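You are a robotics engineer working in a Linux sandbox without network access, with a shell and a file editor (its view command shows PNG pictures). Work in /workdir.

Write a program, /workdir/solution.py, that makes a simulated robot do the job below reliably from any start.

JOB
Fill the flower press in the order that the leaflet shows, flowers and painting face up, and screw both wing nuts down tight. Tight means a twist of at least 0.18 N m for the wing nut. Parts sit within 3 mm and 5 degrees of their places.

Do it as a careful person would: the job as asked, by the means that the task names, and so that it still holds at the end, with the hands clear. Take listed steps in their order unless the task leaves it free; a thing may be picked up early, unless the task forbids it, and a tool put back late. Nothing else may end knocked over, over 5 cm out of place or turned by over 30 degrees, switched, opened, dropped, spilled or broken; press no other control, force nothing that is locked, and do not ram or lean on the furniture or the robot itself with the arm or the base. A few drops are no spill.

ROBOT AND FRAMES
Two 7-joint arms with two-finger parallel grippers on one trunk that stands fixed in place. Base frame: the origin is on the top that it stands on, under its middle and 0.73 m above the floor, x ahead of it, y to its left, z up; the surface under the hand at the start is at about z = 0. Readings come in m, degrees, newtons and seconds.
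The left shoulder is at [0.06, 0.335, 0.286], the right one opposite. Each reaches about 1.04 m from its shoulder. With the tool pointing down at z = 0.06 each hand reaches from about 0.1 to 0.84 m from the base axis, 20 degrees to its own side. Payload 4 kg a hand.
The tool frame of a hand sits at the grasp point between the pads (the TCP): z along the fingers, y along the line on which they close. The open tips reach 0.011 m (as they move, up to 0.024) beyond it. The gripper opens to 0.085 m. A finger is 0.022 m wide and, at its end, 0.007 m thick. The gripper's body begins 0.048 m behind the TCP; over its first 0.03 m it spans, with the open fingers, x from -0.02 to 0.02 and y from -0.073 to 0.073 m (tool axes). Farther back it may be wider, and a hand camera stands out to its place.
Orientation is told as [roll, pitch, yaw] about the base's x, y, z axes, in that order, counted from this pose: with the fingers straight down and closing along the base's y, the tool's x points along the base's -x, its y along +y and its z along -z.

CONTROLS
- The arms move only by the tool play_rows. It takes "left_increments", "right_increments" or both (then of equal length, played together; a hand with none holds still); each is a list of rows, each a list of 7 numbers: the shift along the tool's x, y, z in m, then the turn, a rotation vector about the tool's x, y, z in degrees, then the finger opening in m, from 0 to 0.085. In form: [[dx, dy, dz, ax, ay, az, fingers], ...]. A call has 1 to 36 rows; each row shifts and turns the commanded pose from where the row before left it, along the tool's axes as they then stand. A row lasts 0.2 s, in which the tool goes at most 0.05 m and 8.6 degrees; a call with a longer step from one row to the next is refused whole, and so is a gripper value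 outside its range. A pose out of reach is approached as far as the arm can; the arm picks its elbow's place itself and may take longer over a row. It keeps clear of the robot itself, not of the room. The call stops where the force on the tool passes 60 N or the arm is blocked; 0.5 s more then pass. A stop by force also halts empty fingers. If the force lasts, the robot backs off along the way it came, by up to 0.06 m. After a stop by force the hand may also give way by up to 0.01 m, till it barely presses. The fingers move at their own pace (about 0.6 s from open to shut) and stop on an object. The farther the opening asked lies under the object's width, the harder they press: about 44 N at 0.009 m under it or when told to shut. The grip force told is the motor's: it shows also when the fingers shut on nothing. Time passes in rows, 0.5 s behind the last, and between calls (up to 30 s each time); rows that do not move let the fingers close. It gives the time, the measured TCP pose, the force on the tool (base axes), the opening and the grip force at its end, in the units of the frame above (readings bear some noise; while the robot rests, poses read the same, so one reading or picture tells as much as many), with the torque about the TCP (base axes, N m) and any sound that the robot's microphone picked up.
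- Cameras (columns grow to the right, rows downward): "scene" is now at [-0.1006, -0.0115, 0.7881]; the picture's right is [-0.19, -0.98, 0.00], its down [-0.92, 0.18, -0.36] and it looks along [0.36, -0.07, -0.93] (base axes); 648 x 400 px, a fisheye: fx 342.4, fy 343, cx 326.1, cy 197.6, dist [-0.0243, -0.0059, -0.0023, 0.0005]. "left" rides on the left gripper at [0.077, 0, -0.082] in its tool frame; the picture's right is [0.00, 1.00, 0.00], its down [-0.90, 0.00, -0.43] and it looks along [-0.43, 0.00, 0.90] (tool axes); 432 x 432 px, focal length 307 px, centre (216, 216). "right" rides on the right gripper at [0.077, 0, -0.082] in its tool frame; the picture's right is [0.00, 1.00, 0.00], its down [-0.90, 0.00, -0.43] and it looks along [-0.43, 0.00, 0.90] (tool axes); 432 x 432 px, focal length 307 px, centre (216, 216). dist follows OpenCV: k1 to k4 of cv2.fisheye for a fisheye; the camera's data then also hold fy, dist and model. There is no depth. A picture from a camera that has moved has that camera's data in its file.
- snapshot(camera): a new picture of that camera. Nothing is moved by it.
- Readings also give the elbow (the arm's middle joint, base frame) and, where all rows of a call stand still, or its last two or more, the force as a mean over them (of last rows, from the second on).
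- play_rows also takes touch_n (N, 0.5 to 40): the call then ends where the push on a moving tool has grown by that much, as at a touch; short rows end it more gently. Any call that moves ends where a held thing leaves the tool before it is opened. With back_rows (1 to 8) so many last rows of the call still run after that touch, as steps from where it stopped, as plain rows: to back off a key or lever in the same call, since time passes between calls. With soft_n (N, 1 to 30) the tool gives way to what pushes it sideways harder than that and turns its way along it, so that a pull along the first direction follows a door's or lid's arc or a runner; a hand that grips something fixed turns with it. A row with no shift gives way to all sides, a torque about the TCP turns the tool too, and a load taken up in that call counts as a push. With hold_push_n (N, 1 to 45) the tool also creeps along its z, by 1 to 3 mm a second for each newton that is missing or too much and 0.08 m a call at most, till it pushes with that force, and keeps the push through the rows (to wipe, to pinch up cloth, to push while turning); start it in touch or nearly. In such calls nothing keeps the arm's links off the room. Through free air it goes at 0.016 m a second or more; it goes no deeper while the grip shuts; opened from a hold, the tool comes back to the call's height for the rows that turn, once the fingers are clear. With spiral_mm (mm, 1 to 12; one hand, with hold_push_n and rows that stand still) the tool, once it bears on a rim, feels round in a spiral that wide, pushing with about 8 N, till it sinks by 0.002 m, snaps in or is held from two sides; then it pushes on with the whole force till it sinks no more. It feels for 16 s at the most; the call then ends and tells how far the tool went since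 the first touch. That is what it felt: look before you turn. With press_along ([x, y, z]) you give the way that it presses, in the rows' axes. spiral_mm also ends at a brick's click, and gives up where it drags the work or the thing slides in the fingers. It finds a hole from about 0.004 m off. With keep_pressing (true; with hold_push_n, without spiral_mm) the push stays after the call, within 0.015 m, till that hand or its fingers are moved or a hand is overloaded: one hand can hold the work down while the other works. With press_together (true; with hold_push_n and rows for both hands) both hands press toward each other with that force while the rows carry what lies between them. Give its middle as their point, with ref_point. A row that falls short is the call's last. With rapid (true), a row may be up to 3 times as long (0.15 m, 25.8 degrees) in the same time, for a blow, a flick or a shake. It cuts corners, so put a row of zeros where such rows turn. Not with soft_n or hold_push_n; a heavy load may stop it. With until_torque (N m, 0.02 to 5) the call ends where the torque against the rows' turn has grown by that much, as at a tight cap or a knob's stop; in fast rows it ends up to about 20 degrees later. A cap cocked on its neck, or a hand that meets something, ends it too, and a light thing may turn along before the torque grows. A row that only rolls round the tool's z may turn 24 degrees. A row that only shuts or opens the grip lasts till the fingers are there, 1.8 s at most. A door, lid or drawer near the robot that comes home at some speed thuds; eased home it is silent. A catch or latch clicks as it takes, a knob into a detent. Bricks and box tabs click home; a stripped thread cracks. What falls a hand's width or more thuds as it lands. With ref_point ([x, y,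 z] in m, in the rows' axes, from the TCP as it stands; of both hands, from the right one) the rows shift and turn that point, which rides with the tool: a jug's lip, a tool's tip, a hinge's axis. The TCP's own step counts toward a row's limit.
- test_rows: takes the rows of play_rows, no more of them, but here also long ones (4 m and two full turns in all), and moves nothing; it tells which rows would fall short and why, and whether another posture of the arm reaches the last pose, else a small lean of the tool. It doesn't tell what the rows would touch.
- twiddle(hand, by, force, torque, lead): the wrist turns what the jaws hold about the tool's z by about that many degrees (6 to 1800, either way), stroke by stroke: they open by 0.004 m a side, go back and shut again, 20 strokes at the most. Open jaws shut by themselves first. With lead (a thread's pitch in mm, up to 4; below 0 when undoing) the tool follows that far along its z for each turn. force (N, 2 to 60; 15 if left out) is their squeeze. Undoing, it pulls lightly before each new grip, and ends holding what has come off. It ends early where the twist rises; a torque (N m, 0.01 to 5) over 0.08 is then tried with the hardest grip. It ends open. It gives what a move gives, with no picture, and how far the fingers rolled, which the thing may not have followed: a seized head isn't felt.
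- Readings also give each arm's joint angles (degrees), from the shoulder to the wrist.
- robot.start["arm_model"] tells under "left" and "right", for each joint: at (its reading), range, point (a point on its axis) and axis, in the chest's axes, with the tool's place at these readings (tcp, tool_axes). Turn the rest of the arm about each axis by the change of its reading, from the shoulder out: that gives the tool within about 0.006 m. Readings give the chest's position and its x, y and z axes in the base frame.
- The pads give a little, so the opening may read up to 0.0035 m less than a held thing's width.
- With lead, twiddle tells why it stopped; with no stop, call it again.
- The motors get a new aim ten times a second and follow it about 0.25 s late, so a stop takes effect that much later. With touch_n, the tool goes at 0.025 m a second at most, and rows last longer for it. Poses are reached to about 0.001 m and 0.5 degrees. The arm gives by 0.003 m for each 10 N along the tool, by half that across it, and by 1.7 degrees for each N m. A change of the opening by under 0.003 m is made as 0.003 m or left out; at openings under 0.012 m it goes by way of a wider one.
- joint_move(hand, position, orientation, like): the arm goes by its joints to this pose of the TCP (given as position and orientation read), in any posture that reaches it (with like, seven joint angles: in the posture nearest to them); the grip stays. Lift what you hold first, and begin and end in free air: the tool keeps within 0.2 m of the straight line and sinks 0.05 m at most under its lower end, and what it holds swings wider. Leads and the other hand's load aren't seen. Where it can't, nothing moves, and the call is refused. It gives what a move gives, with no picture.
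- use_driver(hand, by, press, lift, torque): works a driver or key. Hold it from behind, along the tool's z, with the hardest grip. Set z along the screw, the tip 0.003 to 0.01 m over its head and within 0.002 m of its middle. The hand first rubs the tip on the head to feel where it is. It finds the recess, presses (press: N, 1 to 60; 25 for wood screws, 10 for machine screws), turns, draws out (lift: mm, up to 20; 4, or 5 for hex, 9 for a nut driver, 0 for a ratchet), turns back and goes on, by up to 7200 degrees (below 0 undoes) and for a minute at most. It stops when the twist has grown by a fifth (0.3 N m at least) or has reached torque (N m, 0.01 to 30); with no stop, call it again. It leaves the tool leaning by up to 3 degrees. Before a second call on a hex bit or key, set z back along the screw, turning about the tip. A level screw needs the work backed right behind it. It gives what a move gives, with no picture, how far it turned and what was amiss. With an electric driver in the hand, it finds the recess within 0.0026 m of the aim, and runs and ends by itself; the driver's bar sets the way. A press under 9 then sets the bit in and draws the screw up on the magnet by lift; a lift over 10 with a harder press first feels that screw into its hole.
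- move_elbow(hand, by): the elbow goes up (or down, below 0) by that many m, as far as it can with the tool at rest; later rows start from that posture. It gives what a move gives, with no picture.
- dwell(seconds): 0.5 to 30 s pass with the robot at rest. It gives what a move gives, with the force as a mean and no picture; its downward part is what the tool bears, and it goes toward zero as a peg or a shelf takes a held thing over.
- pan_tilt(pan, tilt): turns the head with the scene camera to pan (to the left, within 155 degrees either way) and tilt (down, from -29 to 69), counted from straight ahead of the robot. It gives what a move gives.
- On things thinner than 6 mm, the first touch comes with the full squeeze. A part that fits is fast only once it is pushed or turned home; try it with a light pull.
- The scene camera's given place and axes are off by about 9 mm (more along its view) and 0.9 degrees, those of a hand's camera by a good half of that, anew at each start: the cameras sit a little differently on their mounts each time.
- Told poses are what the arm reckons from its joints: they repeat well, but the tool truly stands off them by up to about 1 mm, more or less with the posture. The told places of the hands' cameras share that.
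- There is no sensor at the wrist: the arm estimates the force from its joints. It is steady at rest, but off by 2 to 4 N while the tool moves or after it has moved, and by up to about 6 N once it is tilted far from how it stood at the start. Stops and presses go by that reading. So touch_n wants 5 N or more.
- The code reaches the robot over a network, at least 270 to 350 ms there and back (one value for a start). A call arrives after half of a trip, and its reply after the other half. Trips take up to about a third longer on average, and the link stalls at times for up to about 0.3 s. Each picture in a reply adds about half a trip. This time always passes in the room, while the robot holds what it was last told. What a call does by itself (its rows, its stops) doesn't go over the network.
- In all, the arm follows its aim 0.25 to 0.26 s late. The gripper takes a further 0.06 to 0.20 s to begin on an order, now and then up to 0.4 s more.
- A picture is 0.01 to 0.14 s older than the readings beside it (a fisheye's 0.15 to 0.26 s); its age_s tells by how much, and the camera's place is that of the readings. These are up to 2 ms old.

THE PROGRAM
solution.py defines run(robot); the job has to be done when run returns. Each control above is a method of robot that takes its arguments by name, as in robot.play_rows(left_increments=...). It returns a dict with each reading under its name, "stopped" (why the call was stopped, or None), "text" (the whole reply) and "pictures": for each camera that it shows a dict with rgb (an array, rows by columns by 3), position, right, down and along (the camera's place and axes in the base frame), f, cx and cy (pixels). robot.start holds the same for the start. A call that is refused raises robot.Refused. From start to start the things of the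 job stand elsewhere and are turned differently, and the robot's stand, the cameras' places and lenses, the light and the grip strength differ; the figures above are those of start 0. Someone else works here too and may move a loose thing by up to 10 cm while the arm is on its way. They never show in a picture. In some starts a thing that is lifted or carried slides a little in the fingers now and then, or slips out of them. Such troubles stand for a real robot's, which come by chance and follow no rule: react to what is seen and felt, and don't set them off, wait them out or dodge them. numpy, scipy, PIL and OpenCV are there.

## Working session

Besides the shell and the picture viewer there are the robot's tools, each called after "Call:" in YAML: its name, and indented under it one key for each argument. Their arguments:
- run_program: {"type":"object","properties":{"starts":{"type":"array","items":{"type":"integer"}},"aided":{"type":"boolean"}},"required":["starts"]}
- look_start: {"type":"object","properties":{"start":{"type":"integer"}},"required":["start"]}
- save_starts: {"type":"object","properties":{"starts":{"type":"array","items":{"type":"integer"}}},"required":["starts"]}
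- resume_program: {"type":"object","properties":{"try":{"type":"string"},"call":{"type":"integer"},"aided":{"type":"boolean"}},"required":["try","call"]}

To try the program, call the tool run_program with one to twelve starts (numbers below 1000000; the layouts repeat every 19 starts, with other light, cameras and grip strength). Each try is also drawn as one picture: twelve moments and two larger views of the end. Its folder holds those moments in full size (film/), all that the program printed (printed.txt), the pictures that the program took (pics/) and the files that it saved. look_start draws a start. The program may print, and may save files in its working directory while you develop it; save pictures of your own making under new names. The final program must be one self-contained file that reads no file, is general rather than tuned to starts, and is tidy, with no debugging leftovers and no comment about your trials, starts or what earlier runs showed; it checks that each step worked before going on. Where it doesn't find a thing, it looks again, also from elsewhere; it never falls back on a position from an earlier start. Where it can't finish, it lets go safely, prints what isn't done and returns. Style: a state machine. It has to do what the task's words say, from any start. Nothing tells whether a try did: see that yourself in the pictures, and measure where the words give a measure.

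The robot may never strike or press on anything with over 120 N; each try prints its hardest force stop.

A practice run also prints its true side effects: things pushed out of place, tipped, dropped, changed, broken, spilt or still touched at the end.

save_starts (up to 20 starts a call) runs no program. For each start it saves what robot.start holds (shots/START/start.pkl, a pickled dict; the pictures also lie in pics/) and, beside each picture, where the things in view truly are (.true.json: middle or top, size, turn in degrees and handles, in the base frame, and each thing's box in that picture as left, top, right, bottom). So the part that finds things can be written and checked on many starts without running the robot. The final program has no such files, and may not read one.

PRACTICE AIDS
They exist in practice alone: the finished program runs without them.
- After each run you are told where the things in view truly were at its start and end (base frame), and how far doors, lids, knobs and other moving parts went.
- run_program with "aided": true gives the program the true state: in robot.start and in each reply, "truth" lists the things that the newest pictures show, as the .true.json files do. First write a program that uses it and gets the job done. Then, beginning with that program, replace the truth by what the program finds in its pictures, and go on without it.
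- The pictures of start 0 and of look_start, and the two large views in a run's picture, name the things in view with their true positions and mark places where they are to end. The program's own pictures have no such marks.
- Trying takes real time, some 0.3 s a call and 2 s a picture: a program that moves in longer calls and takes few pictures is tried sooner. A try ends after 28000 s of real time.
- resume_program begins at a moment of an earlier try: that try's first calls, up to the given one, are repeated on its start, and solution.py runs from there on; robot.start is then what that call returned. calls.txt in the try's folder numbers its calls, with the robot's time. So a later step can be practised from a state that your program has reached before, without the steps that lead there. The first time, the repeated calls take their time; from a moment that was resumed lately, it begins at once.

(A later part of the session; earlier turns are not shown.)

```bash
cd /workdir; cat src/e_plan.py
```

```text
# ---------------------------------------------------------------- planning

CARRY_HEIGHT = 0.105        # of a carried part's underside
WING_OPENING, OVER_WINGS = 0.03, 0.013
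STOP_HEIGHT = 0.038         # of the fingertips that keep the press from turning
PITCHES = (-24, -16, -8, 0, 8, 16, 22, 28)
LEANS = ((-20, 0), (-32, 0), (-20, -25), (-20, 25), (0, -35), (0, 35), (35, 0), (50, 0))    # pitch, roll
HAND_SWEEP = ((0.026, 0.0), (0.034, 0.02), (0.04, 0.04), (0.056, 0.06), (0.07, 0.078), (0.103, 0.092),
              (0.103, 0.12), (0.103, 0.15), (0.065, 0.19), (0.065, 0.24), (0.065, 0.3))     # radius, height


@dataclass
class Grip:
    arm: Arm
    hold: np.ndarray        # the tool's pose in the part's frame
    target: np.ndarray      # the part's place, in the frame of the press
    cost: float

    @property
    def bolt(self):
        return self.target[0, 3]


@dataclass
class Turning:
    arm: Arm
    end: float              # the tool's yaw at the end of each stroke
    span: float             # how far it can roll back from there
    way_out: list = None    # the other hand's way back from its stand as a stop; empty if it found none
    tight: bool = False


def over_nut(nut, yaw, clearance):
    """The upright tool pose with the shut fingertips this far above a nut's hub."""
    return tool_at(*nut[:2, 3], nut[2, 3] + clearance + tip_reach(0), yaw)


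def sweeps(arm, nut, obstacles):
    """The ways for this arm to turn a nut, each with its cost and tool poses from a stroke's middle to both ends."""
    bearing = arm.bearing(over_nut(nut, 0, 0))
    for span, middle in itertools.product((195, 165), range(75, 295, 10)):
        backs = span * np.array([0.5, 0.25, 0, 0.25, 0.5, 0.75, 1])
        end = bearing + arm.side * middle - span / 2
        tools = [over_nut(nut, end + back, 0.002) for back in backs]
        cost = max(arm.strain(tool, middle + arm.side * (back - span / 2)) + crowding(tool, WING_OPENING, obstacles)
                   for tool, back in zip(tools, backs))
        if np.isfinite(cost):
            yield cost + abs(middle - 150) / 100 + (195 - span) / 15, Turning(arm, end, span), tools


def swept_by_hand(nut):
    """Points round the room that a hand takes up while it turns this nut."""
    return np.vstack([circle_edge(nut[:3, 3] + height * UP, radius, FACE_EDGE, "").point
                      for radius, height in HAND_SWEEP])


def stop_poses(arm, board, bolt, obstacles):
    """Leaning poses at which the shut fingers stand where the press would swing, with their costs."""
    far_end = board @ turn(0 if bolt > 0 else 180) @ shift(-0.07)
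    press = apply(far_end, [[x, TOP.size[1] / 2, z] for x in np.arange(-0.012, 0.1, 0.004) for z in (0, -0.011)])
    for yaw, lean in itertools.product(range(0, 360, 20), LEANS):
        tools = (tool_at(*apply(far_end, [0, aside, 0])[:2], STOP_HEIGHT, yaw, *lean) @ shift(z=-tip_reach(0))
                 for aside in np.arange(0.036, 0.056, 0.002))
        tool = next((tool for tool in tools if min(box.distance(press) for box in finger_boxes(tool, 0))), None)
        if tool is not None and np.isfinite(arm.strain(tool)):
            room = clearance(tool, 0, obstacles)
            if room > 0.008 and hand_boxes(tool, 0)[-2].corners()[:, 2].min() > STOP_HEIGHT:
                yield arm.strain(tool) + 0.02 / room + 2 * tool[:2, 2] @ [0, arm.side], tool


def holds_on(kind, part):
    """Tool poses, in the part's frame, for taking the part across its width, with what each costs."""
    width, thickness = kind.size[1:]
    fallen = has_fallen(kind, part)
    room = 0.0 if fallen else -0.003 if kind is TOP else 0.0065      # for the fingertips, under the part
    pitches = (0,) if fallen and kind is WASHER else PITCHES[3:] if kind in RINGS else PITCHES
    best_pitch = 0 if fallen else 14 if kind is WASHER else 6
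    for along, yaw, pitch in itertools.product((0, -0.025, 0.025) if fallen and kind not in RINGS else (0,),
                                               range(0, 360, 30 if kind is WASHER else 180), pitches):
        corner = FINGER_HALF_WIDTH * np.sin(np.radians(abs(pitch)))
        depth = min({WASHER: 0.0038, NUT: 0.0055}.get(kind, thickness + 0.0025), thickness + room - corner)
        yield (abs(pitch - best_pitch) / (30 if pitch > 0 and not fallen else 18) + 20 * abs(along),
               tool_at(along, 0, -depth, yaw, pitch) @ shift(z=-tip_reach(width)))


def tips_below(kind, hold):
    """How far the fingertips stand out below a part that is held like this."""
    corners = [[x, side * kind.size[1] / 2, tip_reach(kind.size[1])]
               for x in (-FINGER_HALF_WIDTH, FINGER_HALF_WIDTH) for side in (-1, 1)]
    return max(0.0, -kind.size[2] - apply(hold, corners)[:, 2].min())


def side_looks(grip, kind, placed, press, model):
    """Tool poses, one to either side of the press, at which the camera sees past the held part."""
    arm, looks = grip.arm, []
    along = levelled(placed @ grip.hold @ TOOL_DOWN)[:3, :3]

    def merit(part):
        view = arm.view.moved_to(part @ grip.hold, kind.size[1])
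        outline = model(apply(inverse(press), view.eye))
        seen = view.sees(apply(press, outline.point), [slab(part, kind.size, 0.003)], border=12)
        bolts = [seen[outline.label == label].mean() for label in ("bolt+", "bolt-") if label in outline.label]
        return min(bolts) + seen.mean() - 0.15 * arm.strain(view.tool) - 6 * part[2, 3]

    for side in (1, -1):
        parts = [at_height(shift(*along @ [back, side * aside, 0]) @ placed, height + kind.size[2])
                 for back in np.arange(-0.03, 0.08, 0.015) for aside in (0.07, 0.085, 0.1)
                 for height in (CARRY_HEIGHT, CARRY_HEIGHT + 0.025)]
        parts = [part for part in parts if np.isfinite(arm.strain(part @ grip.hold))]
        best = [part @ grip.hold for part in sorted(parts, key=merit, reverse=True)[:12:3]]
        looks += itertools.islice((tool for tool in best if arm.reaches([tool])), 1)
    return sorted(looks, key=lambda look: apart(look, arm.aim))


def camera_over(tool, place):
    """The tool pose, shifted level till its camera stands over this x, y."""
    return shift(*(place[:2] - (tool @ CAMERA_IN_TOOL)[:2, 3])) @ tool


def bolt_looks(arm, tool, tip):
    """Pairs of poses, turned like the tool, that show a bolt's tip from opposite sides; the best first."""
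    def cost(look):
        view = arm.view.moved_to(look, arm.opening)
        ring = Box(look, (-0.018, -0.012, 0.0), (0.018, 0.012, 0.03))
        return arm.strain(look) if view.sees(tip[None], [ring], border=25)[0] else np.inf

    pairs = []
    for yaw, away in itertools.product(range(0, 180, 30), (0.055, 0.04)):
        aside = levelled(tool)[:3, :3] @ apply(turn(yaw), [0, away, 0])
        pair = [arm.clear_of_shoulder(camera_over(tool, tip + side * aside)) for side in (1, -1)]
        askew = np.linalg.norm(np.mean([(look @ CAMERA_IN_TOOL)[:2, 3] for look in pair], 0) - tip[:2])
        pairs.append((sum(map(cost, pair)) / 4 + 60 * askew - 20 * apart(*pair) + min(yaw, 180 - yaw) / 300, pair))
    return [sorted(pair, key=lambda look: apart(look, arm.aim))
            for cost, pair in sorted(pairs, key=lambda pair: pair[0]) if np.isfinite(cost)]


def clearance(tool, opening, obstacles):
    return min(box.distance(obstacles) for box in hand_boxes(tool, opening))


def crowding(tool, opening, obstacles):
    """0 where the hand keeps well clear of these points, more the nearer it comes."""
    return 3 * max(0.0, 1 - clearance(tool, opening, obstacles) / 0.015)


def vantages(arm, place, distance):
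    """Tool poses from which the camera looks down on this place, with what each costs."""
    for twist, pitch in itertools.product(range(0, 281, 20), (0, 12, 24)):
        tool = arm.twisted(*place[:2], 0, twist, pitch)
        camera = tool @ CAMERA_IN_TOOL
        eye = place - distance * camera[:3, :3] @ unit(np.array([0, -0.15, 1]))
        tool = shift(*(eye - camera[:3, 3])) @ tool
        turning = abs(arm.twist(tool) - arm.twist(arm.aim))
        yield arm.strain(tool) + turning / 300 + (24 - pitch) / 100, tool
```

```bash
cd /workdir; sed -n 1,420p src/f_job.py
```

```text
# ---------------------------------------------------------------- the job

TRIES_PER_STEP = 7
RUNNING_PUSH, HOLDING_PUSH = 10, 44     # N
TIGHT = 0.32                # N m; well over what is asked, as the reading is rough
MOST_STROKES = 26
ROUND_ABOUT = ((0, 0), (0, 0.1), (0, -0.1), (-0.1, 0), (0.1, 0))


class Job:
    """A state machine. Each state is a method that gives the next state, or None at the end."""

    def __init__(self, robot):
        self.robot = robot
        self.arms = (Arm(robot, "left"), Arm(robot, "right"))
        self.leaflet = None
        self.places = {}        # kind: where parts of it were last seen
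        self.press = None       # the base's frame; the pictures' heads point along its x
        self.layers = []        # what lies on the base
        self.bare = {WASHER: list(BOLTS), NUT: list(BOLTS)}     # the bolts that still lack one
        self.steps = []         # the parts still to be put on
        self.part = None        # the frame of the part in work, where it was found
        self.origin = None      # and where it lay at first
        self.lost_at = None     # where it may have fallen
        self.grip = None
        self.failed_takes = []  # tool poses from which it couldn't be taken
        self.on_bolt = None     # the frame of the nut that is being screwed down, in that of the press
        self.turning, self.strokes, self.idle_torques = None, 0, [0.08]
        self.trouble, self.troubles = None, 0

    def run(self):
        state = self.read_leaflet
        while state and self.troubles < TRIES_PER_STEP + 3:
            try:
                state = state()
            except Exception as trouble:
                print(f"{state.__name__}: {trouble}")
                self.trouble, self.troubles = trouble, self.troubles + 1
                state = self.recover
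        if self.steps or not self.layers:
            print("Not done:", ", ".join(kind.name for kind in self.steps) or "the whole job")
        else:
            print("The press is filled and both wing nuts are tight.")

    @property
    def kind(self):
        return self.steps[0]

    @property
    def stack(self):
        return sum(kind.size[2] for kind in self.layers)

    # -- looking for things

    def blinds(self):
        return [Box(self.leaflet, (-0.01, -0.22, -0.2), (0.31, 0.22, 0.004))]

    def leaflet_points(self):
        points = grid(np.arange(0, 0.3, 0.015), np.arange(-0.21, 0.211, 0.015))
        return apply(self.leaflet, points).reshape(-1, 3)

    def obstacles(self):
        """Points on the leaflet and on the bolts."""
        bolts = [[x, 0, z] for x in BOLTS for z in np.linspace(0, BOLT_LENGTH, 11)]
        return np.vstack([self.leaflet_points()] + ([] if self.press is None else [apply(self.press, bolts)]))

    def other(self, arm):
        return self.arms[arm is self.arms[0]]

    def use(self, arm):
        """Makes room for this arm."""
        self.other(arm).park()
        return arm

    def overview(self, pan=0, tilt=54):
        for arm in self.arms:
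            arm.park()
        self.robot.pan_tilt(pan=pan, tilt=tilt)
        return View(self.robot.snapshot(camera="scene")["pictures"]["scene"])

    def look_at(self, place, distance=0.26):
        """Has whichever free arm gets there more easily look at this point. Gives that arm, or None."""
        obstacles = self.obstacles()
        options = sorted(((cost + 0.5 * arm.parked + np.linalg.norm(place - arm.shoulder), arm, tool)
                          for arm in self.arms for cost, tool in vantages(arm, place, distance)
                          if np.isfinite(cost) and not arm.holding), key=lambda option: option[0])
        for _, arm, tool in options:
            if not crowding(tool, WIDE_OPEN, obstacles) and self.use(arm).reaches([tool]):
                arm.opening = WIDE_OPEN
                arm.travel(tool, 0.12)
                arm.look()
                return arm
        return None

    def second_look(self, arm, place):
        """A view of the same point from a little way aside, or None."""
        for yaw, away in itertools.product((90, 270, 180, 0), (0.07, 0.04)):
            tool = shift(*levelled(arm.aim)[:3, :3] @ apply(turn(yaw), [away, 0, 0])) @ arm.aim
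            if (np.isfinite(arm.strain(tool)) and not crowding(tool, arm.opening, self.obstacles())
                    and arm.view.moved_to(tool, arm.opening).sees(place[None], border=50)[0] and arm.reaches([tool])):
                arm.go(tool)
                return arm.look()
        return None

    def loose_part(self, arm, kind, place, floors):
        """The frame of the part of this kind that the arm's camera shows nearest to this place, or None."""
        view = arm.view
        frames = sorted((fit.frame for fit in spot_parts(view, kind, self.blinds(), floors)),
                        key=lambda frame: np.linalg.norm(frame[:2, 3] - place[:2]))
        if not floors:
            self.remember(kind, frames, place)
        for frame in frames:
            if floors and (aside := self.second_look(arm, frame[:3, 3])):
                fit = triangulate([view, aside], kind, frame, self.blinds())
                frame = fit and fit.frame
            if frame is not None and kind.mark:
                frame = head_first(view, frame, kind)
            if frame is not None and not self.is_fixed(kind, frame):
                return frame
        return None

    def is_fixed(self, kind, frame):
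        """Whether what was seen is just a picture on the leaflet, or on the press already."""
        if self.blinds()[0].distance(frame[None, :3, 3]) < 0.01:
            return True
        if kind in RINGS:
            return any(apart(frame, self.press @ shift(x)) < 0.006 for x in BOLTS if x not in self.bare[kind])
        return kind is not BASE and self.press is not None and self.lost_at is None and apart(frame, self.press) < 0.03

    def remember(self, kind, frames, looked_at):
        """Notes where parts of a kind were seen; those noted far from here stay."""
        near = [*frames, shift(*looked_at)]
        self.places[kind] = frames + [old for old in self.places.get(kind, [])
                                      if all(apart(old, frame) > 0.05 for frame in near)]

    def search_places(self, kind):
        """Where to look, and on what floors: where it fell or was, where the head sees it, everywhere."""
        if self.lost_at is not None:
            yield from ((self.lost_at + [x, y, 0], ALL_FLOORS) for x, y in ROUND_ABOUT)
        yield from ((frame[:3, 3], None) for frame in list(self.places.get(kind, [])))
        landmark = BLOCK if kind in RINGS else kind
        yield from ((frame[:3, 3], None) for frame in likely_places(self.overview(), landmark, self.blinds()))
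        for index, y in enumerate(np.linspace(0.68, -0.58, 8)):
            yield from ((np.array([x, y, 0.01]), ALL_FLOORS) for x in (0.12, 0.28, 0.44)[::(-1) ** index])

    def find(self, kind):
        """The frame of a loose part of this kind, measured by a hand's camera."""
        for place, floors in self.search_places(kind):
            arm = self.look_at(place)
            frame = arm and self.loose_part(arm, kind, place, floors)
            if frame is not None:
                return frame
        raise Trouble(f"the {kind.name} isn't found")

    # -- getting ready

    def read_leaflet(self):
        for pan, tilt in ((0, 54), (0, 44), (15, 50), (-15, 50)):
            view = self.overview(pan, tilt)
            self.leaflet = find_leaflet(view)
            layers = None if self.leaflet is None else read_order(view, self.leaflet)
            if layers:
                self.steps = [*layers, WASHER, WASHER, NUT, NUT]
                self.places = {kind: likely_places(view, kind, self.blinds())
                               for kind in (*SHEETS, TOP, BASE, BLOCK)}
                self.places[WASHER], self.places[NUT] = self.places[BLOCK][:2], self.places[BLOCK][:2]
                return self.calibrate_cameras
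        raise Trouble("the leaflet can't be read")

    def calibrate_cameras(self):
        """Each hand looks at the sheets on its side from all round, which shows how its camera sits."""
        for arm in self.arms:
            if arm.table is not None:
                continue
            sheets = [frame[:3, 3] for kind in SHEETS for frame in self.places[kind][:4 if kind is PAD else 1]]
            if not sheets:
                self.steps = []
                raise Trouble("no sheets are seen")
            outer = max(sheets, key=lambda place: arm.side * place[1])
            own = [place for place in sheets if np.linalg.norm(place - outer) < (0.2, 0.3, 0.12)[self.troubles % 3]]
            away = np.mean(own, 0)[:2] - arm.shoulder[:2]
            middle = arm.shoulder[:2] + unit(away) * np.clip(np.linalg.norm(away), 0.23, 0.55)
            views = []
            for aside, height, twist, pitch in ((0.06, 0.18, 15, 0), (-0.06, 0.18, 85, 0), (0.06, 0.18, 155, 0),
                                                (-0.06, 0.18, 225, 0), (0.06, 0.15, 120, 0), (-0.06, 0.12, 15, 20)):
                tool = arm.twisted(middle[0], middle[1] + arm.side * aside, height, twist, pitch)
                self.use(arm).go(arm.clear_of_shoulder(tool))
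                views.append(arm.look())
            result = calibrate(views, self.blinds())
            if result is None:
                raise Trouble(f"the {arm.name} camera's views don't agree")
            arm.mount, found = result
            arm.table = np.median([view.table for view in views], 0)
            for kind in {kind for kind, _ in found}:
                frames = [frame for other, frame in found if other is kind]
                if kind.mark:
                    ways = [head_first(view, frames[0], kind) for view in views]
                    frames = [way for way in ways if way is not None][:1] or frames
                self.remember(kind, frames, frames[0][:3, 3])
        return self.find_press

    def find_press(self):
        """Finds the base, and settles which way the pictures' heads are to point on it."""
        self.places[TOP] = [self.find(TOP)]
        self.press = self.find(BASE)

        def effort(yaw):
            return sum(min([grip.cost for grip in self.grips(kind, self.places[kind][0], [turn(yaw)])] + [20])
                       for kind in (*BLOTTERS, TOP) if self.places[kind])
        self.press = self.press @ turn(min((0, 180), key=effort))
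        return self.next_step

    # -- choosing a grip

    def grips(self, kind, part, targets):
        """The ways to take this part to one of these targets that the arms can reach, the best first."""
        obstacles, found = self.obstacles(), []
        for arm, (cost, hold) in itertools.product(self.arms, list(holds_on(kind, part))):
            cost += arm.strain(part @ hold) + 2 * sum(
                apart(failed, part @ hold) < 0.012 and abs(failed[:3, 1] @ (part @ hold)[:3, 1]) > 0.9
                for failed in self.failed_takes)
            if kind in RINGS and np.isfinite(cost):
                above = camera_over(raised(part @ hold, 0.07), part[:3, 3])
                cost += min(arm.strain(above), 3) / 2 + crowding(above, WIDE_OPEN, obstacles)
            if np.isfinite(cost):
                cost += crowding(part @ hold, kind.size[1] + 0.014, obstacles) + apart(part, pose(position=arm.shoulder))
                for target in targets:
                    placing = self.placed(kind, target) @ hold
                    found.append(Grip(arm, hold, target, cost + apart(part, placing)
                                      + arm.strain(placing) + arm.strain(raised(placing, 0.07))))
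        return sorted((grip for grip in found if np.isfinite(grip.cost)), key=lambda grip: grip.cost)

    def placed(self, kind=None, target=None):
        """The frame that a part, by default the one in work, is to have on the press."""
        kind, target = kind or self.kind, self.grip.target if target is None else target
        under = self.stack + (WASHER.size[2] if kind is NUT else 0)
        return raised(levelled(self.press) @ target, under + kind.size[2])

    def next_step(self):
        self.origin, self.lost_at, self.failed_takes, self.troubles = None, None, [], 0
        return self.find_part if self.steps else self.finish

    def find_part(self):
        self.part = self.find(self.kind)
        if self.origin is None:
            self.origin = self.part
        return self.plan

    def plan(self):
        if self.kind in RINGS:
            targets = [shift(x) @ turn(yaw) for x in self.bare[self.kind] for yaw in range(0, 360, 30)]
        else:
            targets = [turn(0)] if self.kind.mark else [turn(0), turn(180)]
        grips = self.grips(self.kind, self.part, targets)[:12]
        for self.grip in grips + (self.grips(self.kind, self.part, [turn(180)]) if self.kind.mark else []):
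            taking, placing = self.part @ self.grip.hold, self.placed() @ self.grip.hold
            if self.use(self.grip.arm).reaches([raised(taking, 0.09), taking, raised(taking, 0.09),
                                                raised(placing, 0.09), placing]):
                return self.approach
        raise Trouble(f"no arm can take the {self.kind.name} to the press")

    # -- picking up

    def approach(self):
        arm, kind = self.grip.arm, self.kind
        arm.opening = kind.size[1] + 0.014
        tool = raised(self.part @ self.grip.hold, 0.07 if kind in RINGS else 0.085)
        arm.travel(arm.clear_of_shoulder(camera_over(tool, self.part[:3, 3])) if kind in RINGS else tool, 0.12)
        fit = measure_part([arm.look()], kind, self.part, self.blinds())
        if fit is None or apart(fit.frame, self.part) > 0.008:
            raise Trouble(f"the {kind.name} isn't where it was")
        if has_fallen(kind, self.part) and (aside := self.second_look(arm, fit.frame[:3, 3])):
            fit = measure_part([fit.matches[0].view, aside], kind, self.part, self.blinds()) or fit
        self.part = same_way(fit.frame, self.part)
        return self.take

    def take(self):
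        arm, kind = self.grip.arm, self.kind
        width, taking = kind.size[1], self.part @ self.grip.hold
        from_above, fallen = arm.view, has_fallen(kind, self.part)
        self.failed_takes.append(taking)
        arm.go(at_height(taking, min(arm.aim[2, 3], taking[2, 3] + 0.07)), raised(taking, 0.016))
        # The fingertips reach farther as they shut. Beside a fallen part they first feel for the floor.
        growth = tip_reach(width) - tip_reach(arm.opening)
        if arm.feel(raised(taking, -growth - 0.002), pace=0.002) if fallen else arm.feel(taking):
            if arm.aim[2, 3] + growth > taking[2, 3] + 0.002:
                raise Trouble(f"a finger has met something beside the {kind.name}")
            arm.hop(at_height(taking, arm.aim[2, 3] + growth + 0.0002))
        if kind in RINGS:
            # A second view tells how deep the ring will sit in the fingers.
            fit = fit_outline([from_above, arm.look()], part_model(kind), self.part,
                              play(0.002, 0.002, 0.3, 0.3), (5, 3, 2, 2))
            if not shows_held(kind, fit):
                raise Trouble(f"the {kind.name} isn't between the fingers")
            self.part = fit.frame
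        self.grip.hold = inverse(self.part) @ arm.aim
        arm.set_fingers(0 if kind is NUT else width - 0.004)
        if not (arm.grips() and -0.0045 < arm.reading("grip_width") - width < 0.003):
            raise Trouble(f"the fingers have missed the {kind.name}")
        arm.holding, self.failed_takes = True, []
        self.remember(kind, [], self.part[:3, 3])
        arm.go(raised(arm.aim, 0.008), pace=0.008)
        return self.carry_ring if kind in RINGS else self.carry

    # -- putting on

    def measure_hold(self, view):
        """Measures how the part sits in the fingers; gives its frame."""
        guess = view.tool @ inverse(self.grip.hold)
        attempts = ((play(0.004, 0.003, 5, 2), (7, 4, 2.5, 2)), (play(0.015, 0.01, 15, 4), (30, 20, 12, 7, 4, 2.5, 2)))
        if self.kind in RINGS:
            attempts = ((play(0.002, 0.0003, 1, 0.3), (5, 3, 2, 2)), (play(0.005, 0.002, 10, 0.3), (14, 9, 5, 3, 2)))
        for slack, reaches in attempts:
            fit = fit_outline([view], part_model(self.kind), guess, slack, reaches)
            if shows_held(self.kind, fit):
                self.grip.hold = inverse(fit.frame) @ view.tool
                return fit.frame
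        raise Trouble(f"the {self.kind.name} can't be made out in the fingers")

    def measure_press(self, views):
        """Measures the base anew; tells whether it was found near where it stood."""
        guess = at_height(levelled(self.press), BASE.size[2])
        fits = [fit_outline([view], press_model(self.stack, self.bare[NUT]), guess, play(0.005, 0.002, 0.25, 3))
                for view in views]
        frames = [fit.frame for fit in fits if shows_press(fit)]
        if frames:
            self.press = nudged(frames[0], step_between(frames[0], frames[-1]) / 2)
        return bool(frames)

    def carry(self):
        """Brings the part beside the press, where one picture shows both, on either side."""
        arm, views = self.grip.arm, []
        for tool in side_looks(self.grip, self.kind, self.placed(), self.press,
                               press_model(self.stack, self.bare[NUT])):
            arm.travel(tool, tool[2, 3])
            views.append(arm.look())
            views[-1].blinds.append(slab(self.measure_hold(views[-1]), self.kind.size, 0.002))
        if not self.measure_press(views):
            raise PressMoved()
        return self.line_up

    def carry_ring(self):
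        """Brings a washer or nut to the press and measures its bolt's tip from two sides."""
        arm, x = self.grip.arm, self.grip.bolt
        tool = at_height(self.placed(), CARRY_HEIGHT) @ self.grip.hold
        looks = next((pair for pair in bolt_looks(arm, tool, apply(self.press, [x, 0, BOLT_LENGTH]))[:6]
                      if arm.reaches(pair)), None)
        if looks is None:
            raise Trouble("the bolt can't be looked at")
        views = []
        for look in looks:
            arm.travel(look, look[2, 3])
            views.append(arm.look())
            views[-1].blinds.append(slab(self.measure_hold(views[-1]), self.kind.size, 0.002))
        board = measure_board(views, [raised(self.press, self.stack)])
        foot = None if board is None else measure_bolt(views, board @ shift(x, 0, -self.stack), self.stack)
        if foot is None:
            raise PressMoved()
        self.press = foot @ shift(-x)
        return self.line_up

    def miss(self, held, wanted):
        """How far the held part's holes are off their places, seen from above."""
        holes = [[x, 0, -self.kind.size[2]] for x in ((0,) if self.kind in RINGS else BOLTS)]
        return np.linalg.norm((apply(held, holes) - apply(wanted, holes))[:, :2], axis=1).max()

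    def line_up(self):
        arm = self.grip.arm
        over = at_height(self.placed(), self.press[2, 3] + BOLT_LENGTH + 0.004 + self.kind.size[2])
        arm.go(raised(over @ self.grip.hold, 0.015), over @ self.grip.hold)
        for _ in range(6):
            held = self.measure_hold(arm.look())
            if self.miss(held, over) < (0.00045 if self.kind in RINGS else 0.0006) and slope(held) < 1.5:
                break
            arm.hop(nudged(arm.aim, 0.7 * step_between(arm.aim, over @ self.grip.hold)))
        return self.set_nut if self.kind is NUT else self.thread

    def thread(self):
        """Lowers the part over the bolts' tips, and sees that they haven't pushed it askew."""
        arm, hold = self.grip.arm, self.grip.hold
        touched = arm.feel(raised(arm.aim, -0.004 - self.kind.size[2] - (0.001 if self.kind is WASHER else 0.004)))
        self.measure_hold(arm.look())
        moved = step_between(inverse(hold), inverse(self.grip.hold))
        if touched or np.linalg.norm(moved[3:5]) > np.radians(2) or abs(moved[2]) > 0.002:
            raise Trouble(f"the {self.kind.name} has met a bolt's tip")
        return self.lay_down

    def lay_down(self):
        arm, kind = self.grip.arm, self.kind
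        gap = tips_below(kind, self.grip.hold) + 0.0012
        goal = at_height(arm.aim, (self.placed() @ self.grip.hold)[2, 3] + gap)
        if arm.feel(goal) and arm.aim[2, 3] > goal[2, 3] + 0.004:
            raise Trouble(f"the {kind.name} sticks on the bolts")
        arm.set_fingers(kind.size[1] + 0.014)
        arm.go(raised(arm.aim, 0.09))
        return self.check_place

    def check_place(self):
        if not lies_on_press(self.grip.arm.look(), self.kind, self.placed(), self.press):
            raise Lost(f"the {self.kind.name} isn't seen in its place")
        return self.note_placed

    def note_placed(self):
        if self.kind is WASHER:
            self.bare[WASHER].remove(self.grip.bolt)
        else:
            self.layers.append(self.kind)
        self.steps.pop(0)
        return self.next_step

    def set_nut(self):
        """Lowers the nut till the bolt, which enters its bore a little way, bears it."""
        arm = self.grip.arm
        touched = arm.feel(raised(arm.aim, -0.011))
        nut = self.measure_hold(arm.look())
        if not (touched and nut[2, 3] - NUT.size[2] < self.press[2, 3] + BOLT_LENGTH - 0.0017):
            raise Trouble("the nut doesn't go onto the bolt")
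        arm.set_fingers(NUT.size[1] + 0.014)
```

```bash
cd /workdir; sed -n 420,640p src/f_job.py; cat dev.py x8.py
```

```text
        arm.set_fingers(NUT.size[1] + 0.014)
        self.bare[NUT].remove(self.grip.bolt)
        self.on_bolt, self.strokes = inverse(self.press) @ levelled(nut), 0
        arm.go(raised(arm.aim, 0.04))
        return self.plan_turning

    # -- screwing down

    @property
    def nut(self):
        """The frame of the nut that is being screwed down."""
        return self.press @ self.on_bolt

    @property
    def gap(self):
        """How high that nut stands above its washer."""
        return self.on_bolt[2, 3] - NUT.size[2] - WASHER.size[2] - self.stack

    def stops(self, arm):
        """Ways for this arm to go and stand as a stop for the press, with their costs; the best first."""
        far_nut = circle_edge((-self.grip.bolt, 0, BOLT_LENGTH + 0.008), NUT.size[0] / 2, FACE_EDGE, "").point
        obstacles = np.vstack([self.leaflet_points(), swept_by_hand(self.nut), apply(self.press, far_nut)])
        poses = stop_poses(arm, raised(self.press, self.stack), self.grip.bolt, obstacles)
        for cost, tool in sorted(poses, key=lambda option: option[0]):
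            way = [raised(tool, 0.03) @ shift(z=-0.08), raised(tool, 0.03), tool]
            if all(clearance(each, 0, obstacles) > 0.005 for each in arm.path(way, 0.03, arm.parking)):
                yield cost, way

    def plan_turning(self):
        """Chooses an arm, and a half turn that it can make over the nut, and goes there."""
        stop_cost = {arm: next((cost for cost, _ in self.stops(self.other(arm))), 4) for arm in self.arms}
        options = [option for arm in self.arms for option in sweeps(arm, self.nut, self.leaflet_points())]
        for _, turning, tools in sorted(options, key=lambda option: option[0] + stop_cost[option[1].arm]):
            arm = self.use(turning.arm)
            if arm.reaches([at_height(tools[0], 0.13), *tools]):
                arm.opening = WING_OPENING
                arm.travel(raised(tools[0], OVER_WINGS), 0.13)
                self.turning = turning
                self.roll_to(0)
                return self.inspect_nut
        raise Trouble("no arm can turn the nut")

    @property
    def stroke_left(self):
        return (heading(self.turning.arm.aim @ TOOL_DOWN) - self.turning.end + 90) % 360 - 90

    def roll_to(self, back, *then):
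        """Rolls the hand, above the wings, to so many degrees before a stroke's end."""
        backs = np.linspace(self.stroke_left, back, int(abs(back - self.stroke_left) / 40) + 2)[1:]
        self.turning.arm.go(*(over_nut(self.nut, self.turning.end + each, OVER_WINGS) for each in backs), *then)

    def inspect_nut(self):
        """Measures the nut and the press from two sides, before and after rolling the hand back."""
        arm, bolt = self.turning.arm, self.grip.bolt
        views = [arm.look()]
        self.roll_to(min(180, self.turning.span))
        views.append(arm.look())
        for view in views:
            view.blinds += hand_boxes(self.other(arm).aim, 0)
        nut = measure_nut(views, self.nut)
        foot = self.press @ shift(bolt) if nut is None else upright_at(nut[:2, 3], self.press)
        board = measure_board(views, [foot @ turn(yaw) @ shift(-bolt, 0, self.stack) for yaw in range(4, -40, -4)])
        if board is not None and nut is None and self.gap > 0.005 and measure_bolt(views, foot, self.stack) is not None:
            self.on_bolt = None
            self.bare[NUT].append(bolt)
            raise Lost("the nut has come off its bolt")
        if board is None or nut is None:
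            raise PressMoved()
        self.press = upright_at(nut[:2, 3], board) @ shift(-bolt, 0, -self.stack)
        self.on_bolt = inverse(self.press) @ nut
        if self.turning.tight:
            return self.leave_nut
        return self.steady_press if self.turning.way_out is None else self.pinch_wings

    def steady_press(self):
        """Stands the other hand's fingers beside the far end of the press, if it can get there."""
        arm = self.other(self.turning.arm)
        self.turning.way_out = []
        for _, way in itertools.islice(self.stops(arm), 16):
            if arm.reaches(way):
                arm.set_fingers(0)
                self.turning.way_out = [way[1], way[0], arm.parking]
                arm.go(*way[:2])
                if arm.feel(way[2]):
                    raise PressMoved()
                break
        return self.pinch_wings

    def pinch_wings(self):
        """Takes the wings just above the hub and the bolt's tip, which will bear the fingertips.

        Where the hand can't roll back far enough, the shutting fingers bring the wings round.
        """
        arm, end = self.turning.arm, self.turning.end
        back = min(self.turning.span, 15 + (heading(self.nut) - end - 15) % 180)
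        above = 0.002 + max(0.0, self.press[2, 3] + BOLT_LENGTH - self.nut[2, 3])
        self.roll_to(back, over_nut(self.nut, end + back, above))
        arm.set_fingers(0)
        if not 0.0015 < arm.reading("grip_width") < 0.008:
            raise Trouble("the fingers have missed the nut's wings")
        return self.tighten if self.gap < 0.002 else self.run_down

    def run_down(self):
        """One stroke with the nut well above its washer."""
        arm = self.turning.arm
        arm.roll(0, RUNNING_PUSH)
        for step in [self.stroke_left / 2] * 2:
            self.idle_torques.append(arm.roll(step, RUNNING_PUSH))
        return self.end_stroke

    def tighten(self):
        """One stroke in steps, till the torque is there. Without a stop, a firm push holds the press."""
        arm, torques = self.turning.arm, []
        push = RUNNING_PUSH if self.turning.way_out else HOLDING_PUSH
        idle = np.clip(np.mean(self.idle_torques), 0.0, 0.15)
        arm.roll(0, push)
        while self.stroke_left > 3 and not self.turning.tight:
            step = 10 if max(torques[-2:], default=1) > 0.17 else 30
            torques.append(arm.roll(min(step, self.stroke_left), push) - idle)
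            self.turning.tight = len(torques) > 2 and np.mean(torques[-3:]) > TIGHT
        if max(torques[-2:]) > 0.17:
            arm.roll(-6, push)      # lets the fingers' pads unwind
        return self.end_stroke

    def end_stroke(self):
        arm = self.turning.arm
        self.on_bolt = inverse(self.press) @ shift(*self.nut[:3, 3]) @ turn(heading(arm.aim @ TOOL_DOWN))
        arm.roll(0, 2)
        arm.set_fingers(WING_OPENING)
        self.roll_to(self.stroke_left)
        self.strokes += 1
        if self.strokes > MOST_STROKES and not self.turning.tight:
            self.troubles = TRIES_PER_STEP
            raise Trouble("the nut doesn't get tight")
        return self.inspect_nut

    def leave_nut(self):
        if self.gap > 0.002:
            raise Trouble("the nut has jammed above its washer")
        self.withdraw_stop()
        self.on_bolt = None
        self.steps.pop(0)
        return self.next_step

    def withdraw_stop(self):
        if self.turning and self.turning.way_out:
            arm, way = self.other(self.turning.arm), self.turning.way_out
            self.turning = None
            arm.go(*way)
        self.turning = None

    # -- troubles

    def recover(self):
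        """Brings the hands up into free air and chooses how to go on."""
        if isinstance(self.trouble, Lost):
            self.lost_at = at_height(self.grip.arm.aim @ inverse(self.grip.hold), 0.02)[:3, 3]
        self.withdraw_stop()
        for arm in self.arms:
            if not arm.parked:
                arm.holding = arm.holding and arm.grips()
                if not arm.holding:
                    arm.set_fingers(max(arm.opening, arm.reading("grip_width") + 0.012))
                arm.go(at_height(arm.aim, max(arm.aim[2, 3], 0.15)))
        if self.troubles >= TRIES_PER_STEP or not isinstance(self.trouble, (PressMoved, Lost)):
            return self.go_on
        return self.survey_press

    def survey_press(self):
        """Finds the press anew, and sees whether a lost part lies in its place after all."""
        top, lost = (self.layers or [BASE])[-1], isinstance(self.trouble, Lost)
        tops = [(top, self.stack)]
        if lost and self.kind not in RINGS:
            tops.append((self.kind, self.stack + self.kind.size[2]))
        for aside in ROUND_ABOUT[:1] if lost else ROUND_ABOUT:
            arm = self.look_at(self.press[:3, 3] + [*aside, self.stack], 0.22 if lost else 0.3)
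            frames = [spot_press(arm.view, *each, self.bare[NUT], self.blinds()) for each in tops if arm]
            frames = [frame for frame in frames if frame is not None]
            if frames:
                self.press = same_way(frames[0], self.press)
                break
        if lost and arm and self.kind is not NUT and lies_on_press(arm.view, self.kind, self.placed(), self.press):
            return self.note_placed
        return self.go_on

    def go_on(self):
        giving_up = self.troubles >= TRIES_PER_STEP
        if any(arm.holding for arm in self.arms):
            self.use(self.grip.arm)
            if giving_up or (self.kind not in RINGS and self.troubles == 3):
                return self.put_back
            return self.carry_ring if self.kind in RINGS else self.carry
        if giving_up:
            return self.finish
        if self.press is None:
            return self.calibrate_cameras if self.steps else self.read_leaflet
        return self.find_part if self.on_bolt is None else self.plan_turning

    def put_back(self):
        """Lays the held part down where it was found."""
        arm = self.grip.arm
        options = [levelled(self.origin) @ turn(yaw) @ self.grip.hold for yaw in (0, 180)]
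        goal = min(options, key=arm.strain)
        if np.isfinite(arm.strain(goal)):
            arm.travel(raised(goal, 0.03), CARRY_HEIGHT + 0.03)
        arm.feel(at_height(arm.aim, (shift(z=self.kind.size[2]) @ self.grip.hold)[2, 3]))
        self.lost_at = (arm.aim @ inverse(self.grip.hold))[:3, 3]
        arm.set_fingers(self.kind.size[1] + 0.014)
        arm.go(raised(arm.aim, 0.1))
        return self.go_on

    def finish(self):
        for arm in self.arms:
            arm.park()


def run(robot):
    Job(robot).run()


# ---- development tail
import pickle,time,traceback
np.set_printoptions(precision=2,suppress=True,linewidth=200)
LOG=[]; STATE=['']; LAST={}
def desc(f): return 'None' if f is None else '%s y%.1f s%.1f'%(np.round(f[:3,3]*1e3,1),heading(f),slope(f))
def sup(f): return ' '.join('%s%d/%.2f'%(l,*f.support(l)) for l in sorted({str(x) for m in f.matches for x in m.outline.label}))
_look=Arm.look
def look(self):
    v=_look(self); LOG.append((STATE[0],self.name,dict(rgb=v.image.astype(np.uint8),right=v.told[:3,0],down=v.told[:3,1],along=v.told[:3,2],position=v.told[:3,3],f=v.told_focal[0],cx=v.centre[0],cy=v.centre[1]),self.reading('grip_width'),self.mount.copy(),self.table,snap(JOB[0]))); return v
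Arm.look=look
_roll=Arm.roll
def roll(self,a,p):
    t=_roll(self,a,p); LAST.setdefault('rolls',[]).append((round(a),t)); return t
Arm.roll=roll
_fo=fit_outline
def fit_outline(*a,**k):
    LAST['fit']=f=_fo(*a,**k); return f
JOB=[None]
def snap(j):
    g=j.grip; t=j.turning
    return dict(leaflet=j.leaflet,press=j.press,stack=j.stack,layers=[k.name for k in j.layers],steps=[k.name for k in j.steps],part=j.part,grip=g and (g.arm.name,g.hold.copy(),g.target),places={k.name:v for k,v in j.places.items()},
      arms=[(a.mount,a.table,a.opening,a.holding,a.parked,a.aim) for a in j.arms],turning=t and (t.arm.name,t.end,t.span,t.way_out,t.tight),extra={k:(copy.deepcopy(v) if k!='bare' else {q.name:list(w) for q,w in v.items()}) for k,v in vars(j).items() if k in EXTRA},trouble=type(j.trouble).__name__)
EXTRA=('bare','troubles','on_bolt','strokes','idle_torques','origin','lost_at','failed_takes')
def wrap(name):
    f=getattr(Job,name)
    def g(self,*a):
        STATE[0]=name; n0=len(LOG); LAST['rolls']=[]
        STATES.append((name,NCALL[0],snap(self)))
        try: return f(self,*a)
        except Exception as e:
            NOTES.append('!!! %s: %r'%(name,e))
            if not isinstance(e,Trouble): NOTES.append('!!! '+traceback.format_exc()[-400:].replace('\n',' | '))
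            raise
        finally:
            t=max(x.reply['time'] for x in self.arms); s=''
            try:
              if name=='plan': s='%s %s %s pitch %.0f cost %.1f'%(self.kind.name,desc(self.part),self.grip.arm.name,slope(self.grip.hold),self.grip.cost)
              if name=='approach': s=desc(self.part)
              if name=='take': s='w %.4f f %.1f hold %s'%(self.grip.arm.reading('grip_width'),self.grip.arm.reading('finger_force'),desc(self.grip.hold))
              if name in('carry','carry_ring'): s='%s hold %s'%(desc(self.press),desc(self.grip.hold))
              if name in('line_up','thread','set_nut'): s='hold %s %s'%(desc(self.grip.hold),sup(LAST['fit']))
              if name=='set_nut': s='gap %.1f '%(self.gap*1e3)+s
              if name=='plan_turning': s='%s span %d j7 %.0f'%(self.turning.arm.name,self.turning.span,self.turning.arm.reading('joint angles')[6])
              if name=='steady_press': o=self.other(self.turning.arm); s='%s'%np.round(o.coordinates(o.aim,o.twist(o.aim)),2) if self.turning.way_out else 'NO STOP'
              if name=='inspect_nut': s='%s gap %.1f'%(desc(self.press),self.gap*1e3)
              if name=='survey_press': s=desc(self.press)
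              if name in('tighten','run_down'): s='idle %.2f %s w%.4f'%(np.mean(self.idle_torques),' '.join('%d:%.2f'%r for r in LAST['rolls']).replace('0.','.'),self.turning.arm.reading('grip_width'))
              if name=='check_place': s=sup(LAST['fit'])
            except Exception as e: s='?'+repr(e)
            NOTES.append('%.0f c%d %s [%d:%d] %s'%(t,NCALL[0],name,n0,len(LOG),s))
    g.__name__=name; setattr(Job,name,g)
CALLS=[];NOTES=[];STATES=[];NCALL=[0]
for n in 'read_leaflet calibrate_cameras find_press find_part plan approach take carry carry_ring line_up thread lay_down check_place set_nut plan_turning inspect_nut steady_press pinch_wings run_down tighten end_stroke leave_nut survey_press put_back go_on recover finish'.split():
    if hasattr(Job,n): wrap(n)
class Counted:
    def __init__(s,r): s.r=r
    def __getattr__(s,n):
        a=getattr(s.r,n)
        if callable(a) and n!='Refused':
            def f(*x,**k):
                NCALL[0]+=1; r=a(*x,**k)
                if n!='snapshot': CALLS.append('#%d %s %s %s\n%s'%(NCALL[0],STATE[0],n,{q:(len(v) if 'increments' in q else v) for q,v in k.items()},r['text']))
                return r
            return f
        return a
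RESUME=None
def restore(j,name,e):
    K={k.name:k for k in (*SHEETS,TOP,BASE,BLOCK,*RINGS)}
    j.leaflet,j.press,j.part=e['leaflet'],e['press'],e['part']; j.layers=[K[n] for n in e['layers']]
    j.steps=[K[n] for n in e['steps']]; j.places={K[n]:v for n,v in e['places'].items()}
    for a,s in zip(j.arms,e['arms']):
        a.mount,a.table,a.opening,a.holding,a.parked,_=s; a.look()
    if e['grip']: j.grip=Grip(j.arms[e['grip'][0]=='right'],e['grip'][1],e['grip'][2],0)
    for k,v in e['extra'].items(): setattr(j,k,{K[n]:w for n,w in v.items()} if k=='bare' else v)
    if e.get('turning') and 'trouble' in e: j.turning=Turning(j.arms[e['turning'][0]=='right'],*e['turning'][1:])
    j.trouble={'Lost':Lost(),'Slipped':Lost(),'PressMoved':PressMoved()}.get(e.get('trouble'),Trouble())
    j.read_leaflet=getattr(j,name)
def before(j): pass
def after(j): pass
def run(robot):
    c=Counted(robot)
    if RESUME:
        NCALL[0]=RESUME[1]; c.start=c.dwell(seconds=.5)
    JOB[0]=j=Job(c)
    if RESUME: restore(j,RESUME[0],RESUME[2])
    try: before(j); j.run(); after(j)
    finally:
        pickle.dump((LOG,STATES),open('log.pkl','wb')); open('replies.txt','w').write('\n'.join(CALLS)); open('notes.txt','w').write('\n'.join(NOTES)+'\n')

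def run(robot):
    c=Counted(robot); JOB[0]=j=Job(c); j.read_leaflet()
    T=robot.snapshot(camera='scene')['truth']; T=T['things'] if isinstance(T,dict) else T
    t=[t for t in T if t['name']=='flower press base'][0]
    j.press=shift(*t['centre'][:2],.016)@turn(t['yaw']); j.layers=j.steps[:9]; j.steps=[NUT]
    _r=Arm.reaches; why=[]
    def reaches(self,goals):
        ok=_r(self,goals)
        if not ok: why.append([l for l in CALLS[-1].split('\n') if 'short' in l or 'row' in l][-1][:0]+CALLS[-1].split('\n',1)[1][:400])
        return ok
    Arm.reaches=reaches; W=open('why.txt','w')
    for b in BOLTS:
        j.grip=Grip(j.arms[0],np.eye(4),shift(b),0); j.on_bolt=shift(b,0,.049); why.clear(); o=''
        try:
            j.plan_turning(); a=j.turning.arm; h=j.other(a); o+='%s n%d'%(a.name[0],len(why))
            o+=' span %d j7 %.0f'%(j.turning.span,a.reading('joint angles')[6]); j.roll_to(min(180,j.turning.span)); j.steady_press()
            o+=' %s n%d'%(np.round(h.coordinates(h.aim,h.twist(h.aim))[3:]).astype(int) if j.turning.way_out else 'NONE',len(why))
            j.roll_to(j.turning.span); j.roll_to(0); j.roll_to(180); o+=' swept F%.0f'%np.abs(h.reading('force')).max()
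            j.withdraw_stop(); j.finish()
        except Exception as e:
            o+=' !!%r'%e; W.write('\n'.join(why)); open('replies.txt','w').write('\n'.join(CALLS)); print(o); return
        print(o); W.write('\n'.join(why)+'\n=====\n')
    open('replies.txt','w').write('\n'.join(CALLS)); open('notes.txt','w').write('\n'.join(NOTES)+'\n')
```

```bash
cd /workdir; ls runs/030_start1 runs/030_start10; cat runs/030_start1/why.txt | cut -c1-400 | head -60; echo; cut -c1-600 runs/030_start10/replies.txt | tail -30; cat runs/030_start10/printed.txt | head -30
```

```text
runs/030_start1:
calls.txt
film
film.png
pics
printed.txt
replies.txt
solution.py
why.txt

runs/030_start10:
calls.txt
film
film.png
pics
printed.txt
replies.txt
solution.py
why.txt

=====
right hand would fall short: row 23, 24, 25 (row 23: the arm would meet the robot's body; short by 0.0 m and 11.0 degrees; no clear posture reaches the last pose from here; it does with the tool turned by [2.0, 15.0, 0.0] degrees about the base axes)
right hand would fall short: row 23, 24, 25 (row 23: the arm would meet the robot's body; short by 0.0 m and 12.0 degrees; another posture of the arm reaches the last pose)
right hand would fall short: row 24, 25 (row 24: the arm would meet the robot's body; short by 0.0 m and 23.0 degrees; another posture of the arm reaches the last pose)
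right hand would fall short: row 24, 25 (row 24: the arm would meet the robot's body; short by 0.0 m and 13.0 degrees; no clear posture reaches the last pose from here; it does with the tool turned by [8.0, 13.0, 0.0] degrees about the base axes)

right_joint angles: [79.6, 44.1, -6.4, 80.9, 5.7, 55.4, -13.4]
right_elbow: [0.1182, -0.043, 0.5878]
right joints allow a turn about the tool's z of: [190.0, 0.0]
chest position: [-0.0, -0.0001, 0.2859]
chest axes: [[1.0, 0.0, 0.0], [0.0, 1.0, 0.0], [0.0, 0.0, 1.0]]
head pan, tilt: [0.1, 53.9]
#24 steady_press play_rows {'right_increments': 3}
time: 108.4
left_position: [0.2281, 0.102, 0.0595]
left_orientation: [25.1, -19.9, 100.2]
left_force: [-0.6, -1.3, 0.8]
left_mean force: [-0.48, -1.26, 0.86]
left_moment: [0.28, -0.25, 0.1]
left_grip_width: 0.0
left_finger_force: 24.3
left_joint angles: [22.4, 47.3, -31.8, 108.2, 11.3, 59.7, 15.7]
left_elbow: [0.346, 0.219, 0.5739]
right_position: [0.1248, 0.2148, 0.1008]
right_orientation: [0.2, -0.1, -106.0]
right_force: [-0.3, -0.5, -2.6]
right_mean force: [-0.32, -0.38, -2.7]
right_moment: [0.06, -0.13, -0.16]
right_grip_width: 0.03
right_finger_force: 0.1
right_joint angles: [79.6, 44.1, -6.4, 80.9, 5.7, 55.4, -13.5]
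right_elbow: [0.1179, -0.0429, 0.5889]
right joints allow a turn about the tool's z of: [190.0, 0.0]
chest position: [-0.0, -0.0001, 0.2859]
chest axes: [[1.0, 0.0, 0.0], [0.0, 1.0, 0.0], [0.0, 0.0, 1.0]]
head pan, tilt: [0.1, 53.9]
r n0 span 195 j7 -41 NONE n0 swept F0
r n0 span 165 j7 -163 [100 -20  25] n0 !!Trouble("the right arm doesn't reach its goal")
```

```bash
cd /workdir; head -c 2500 runs/030_start10/replies.txt; echo; tail -8 runs/030_start10/calls.txt; cat runs/030_start1/printed.txt; grep -n "^#" runs/030_start10/replies.txt
```

```text
#1 read_leaflet play_rows {'left_increments': 36}
time: 7.9
left_position: [0.3298, 0.6205, 0.2608]
left_orientation: [-0.1, -0.1, 86.8]
left_force: [0.3, 0.4, -0.2]
left_mean force: [0.33, 0.26, -0.03]
left_moment: [0.17, 0.23, 0.19]
left_grip_width: 0.0853
left_finger_force: 0.2
left_joint angles: [-47.3, 14.6, 0.0, 98.3, 0.0, 66.9, 140.5]
left_elbow: [0.1282, 0.4119, 0.693]
right_position: [0.373, 0.0503, 0.2773]
right_orientation: [0.0, 0.0, 0.0]
right_force: [0.0, 0.3, -0.6]
right_mean force: [0.11, 0.15, -0.69]
right_moment: [-0.03, 0.02, 0.0]
right_grip_width: 0.0853
right_finger_force: 0.0
right_joint angles: [50.6, 26.4, 0.3, 77.5, -0.1, 76.0, 129.7]
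right_elbow: [0.183, -0.1892, 0.6629]
left joints allow a turn about the tool's z of: [40.0, -360.0]
chest position: [-0.0, -0.0001, 0.2859]
chest axes: [[1.0, 0.0, 0.0], [0.0, 1.0, 0.0], [0.0, 0.0, 1.0]]
head pan, tilt: [19.8, 68.8]
#2 read_leaflet play_rows {'right_increments': 22}
time: 13.1
left_position: [0.33, 0.6203, 0.2609]
left_orientation: [-0.1, -0.1, 86.8]
left_force: [0.3, 0.3, -0.3]
left_mean force: [0.38, 0.35, -0.4]
left_moment: [0.17, 0.23, 0.17]
left_grip_width: 0.0853
left_finger_force: 0.2
left_joint angles: [-47.3, 14.6, 0.0, 98.3, 0.0, 66.9, 140.5]
left_elbow: [0.1282, 0.4119, 0.693]
right_position: [0.3296, -0.6207, 0.2592]
right_orientation: [0.2, 0.2, -86.6]
right_force: [0.7, -1.4, -1.0]
right_mean force: [0.74, -1.4, -1.34]
right_moment: [0.17, 0.01, -0.1]
right_grip_width: 0.0853
right_finger_force: 0.0
right_joint angles: [-13.9, 17.4, 44.2, 99.5, -13.2, 68.4, 155.0]
right_elbow: [0.1841, -0.368, 0.6859]
right joints allow a turn about the tool's z of: [360.0, -20.0]
chest position: [-0.0, -0.0001, 0.2859]
chest axes: [[1.0, 0.0, 0.0], [0.0, 1.0, 0.0], [0.0, 0.0, 1.0]]
head pan, tilt: [19.8, 68.8]
#3 read_leaflet pan_tilt {'pan': 0, 'tilt': 54}
time: 14.6
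left_position: [0.3299, 0.6204, 0.2609]
left_orientation: [-0.1, -0.1, 86.8]
left_force: [0.4, 0.4, -0.4]
left_moment: [0.14, 0.24, 0.17]
left_grip_width: 0.0853
left_finger_force: 0.0
left_joint angles: [-47.3, 14.6, 0.0, 98.3, 0.0, 66.9, 140.5]
left_elbow: [0.1282, 0.4119, 0.693]
right_position: [0.3296, -0.6204, 0.2591]
right_orientation: [0.2, 0.2, -86.6]
right_force: [0.7, -1.3, -0.9]
right_moment: [0.15, 0.02, -0.1]
right_grip_width: 0.0853
right_finger_force: 0.1
right_joint angles: [-13.8, 17.3, 44.2, 99.6, -13.1, 68.4, 155.0]
right_elbow: [0.1841, -0.368, 0.6859]
chest position: [-0.0, -0.0001, 0.2859]
chest axes
18 83.4 s test_rows
19 85.4 s play_rows
20 90.8 s play_rows
21 93.2 s play_rows
22 94.6 s play_rows
23 100.8 s play_rows
24 107.0 s play_rows
25 108.4 s play_rows
r n0 span 195 j7 -53 NONE n0 swept F1
 !!Trouble('no arm can turn the nut')
1:#1 read_leaflet play_rows {'left_increments': 36}
25:#2 read_leaflet play_rows {'right_increments': 22}
49:#3 read_leaflet pan_tilt {'pan': 0, 'tilt': 54}
70:#5 plan_turning test_rows {'right_increments': 33}
72:#6 plan_turning play_rows {'right_increments': 28}
96:#7 plan_turning play_rows {'right_increments': 14}
120:#8 plan_turning play_rows {'right_increments': 27}
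144:#9 steady_press play_rows {'right_increments': 4}
168:#10 steady_press play_rows {'right_increments': 27}
192:#11 steady_press play_rows {'right_increments': 27}
216:#12 finish play_rows {'right_increments': 34}
240:#13 plan_turning test_rows {'right_increments': 25}
242:#14 plan_turning play_rows {'right_increments': 33}
266:#15 plan_turning play_rows {'right_increments': 14}
290:#16 plan_turning play_rows {'right_increments': 27}
314:#17 steady_press test_rows {'left_increments': 24}
316:#18 steady_press play_rows {'left_increments': 2}
340:#19 steady_press play_rows {'left_increments': 21}
364:#20 steady_press play_rows {'left_increments': 8, 'touch_n': 6.0}
386:#21 steady_press play_rows {'right_increments': 3}
410:#22 steady_press play_rows {'right_increments': 27}
434:#23 steady_press play_rows {'right_increments': 27}
458:#24 steady_press play_rows {'right_increments': 3}
```

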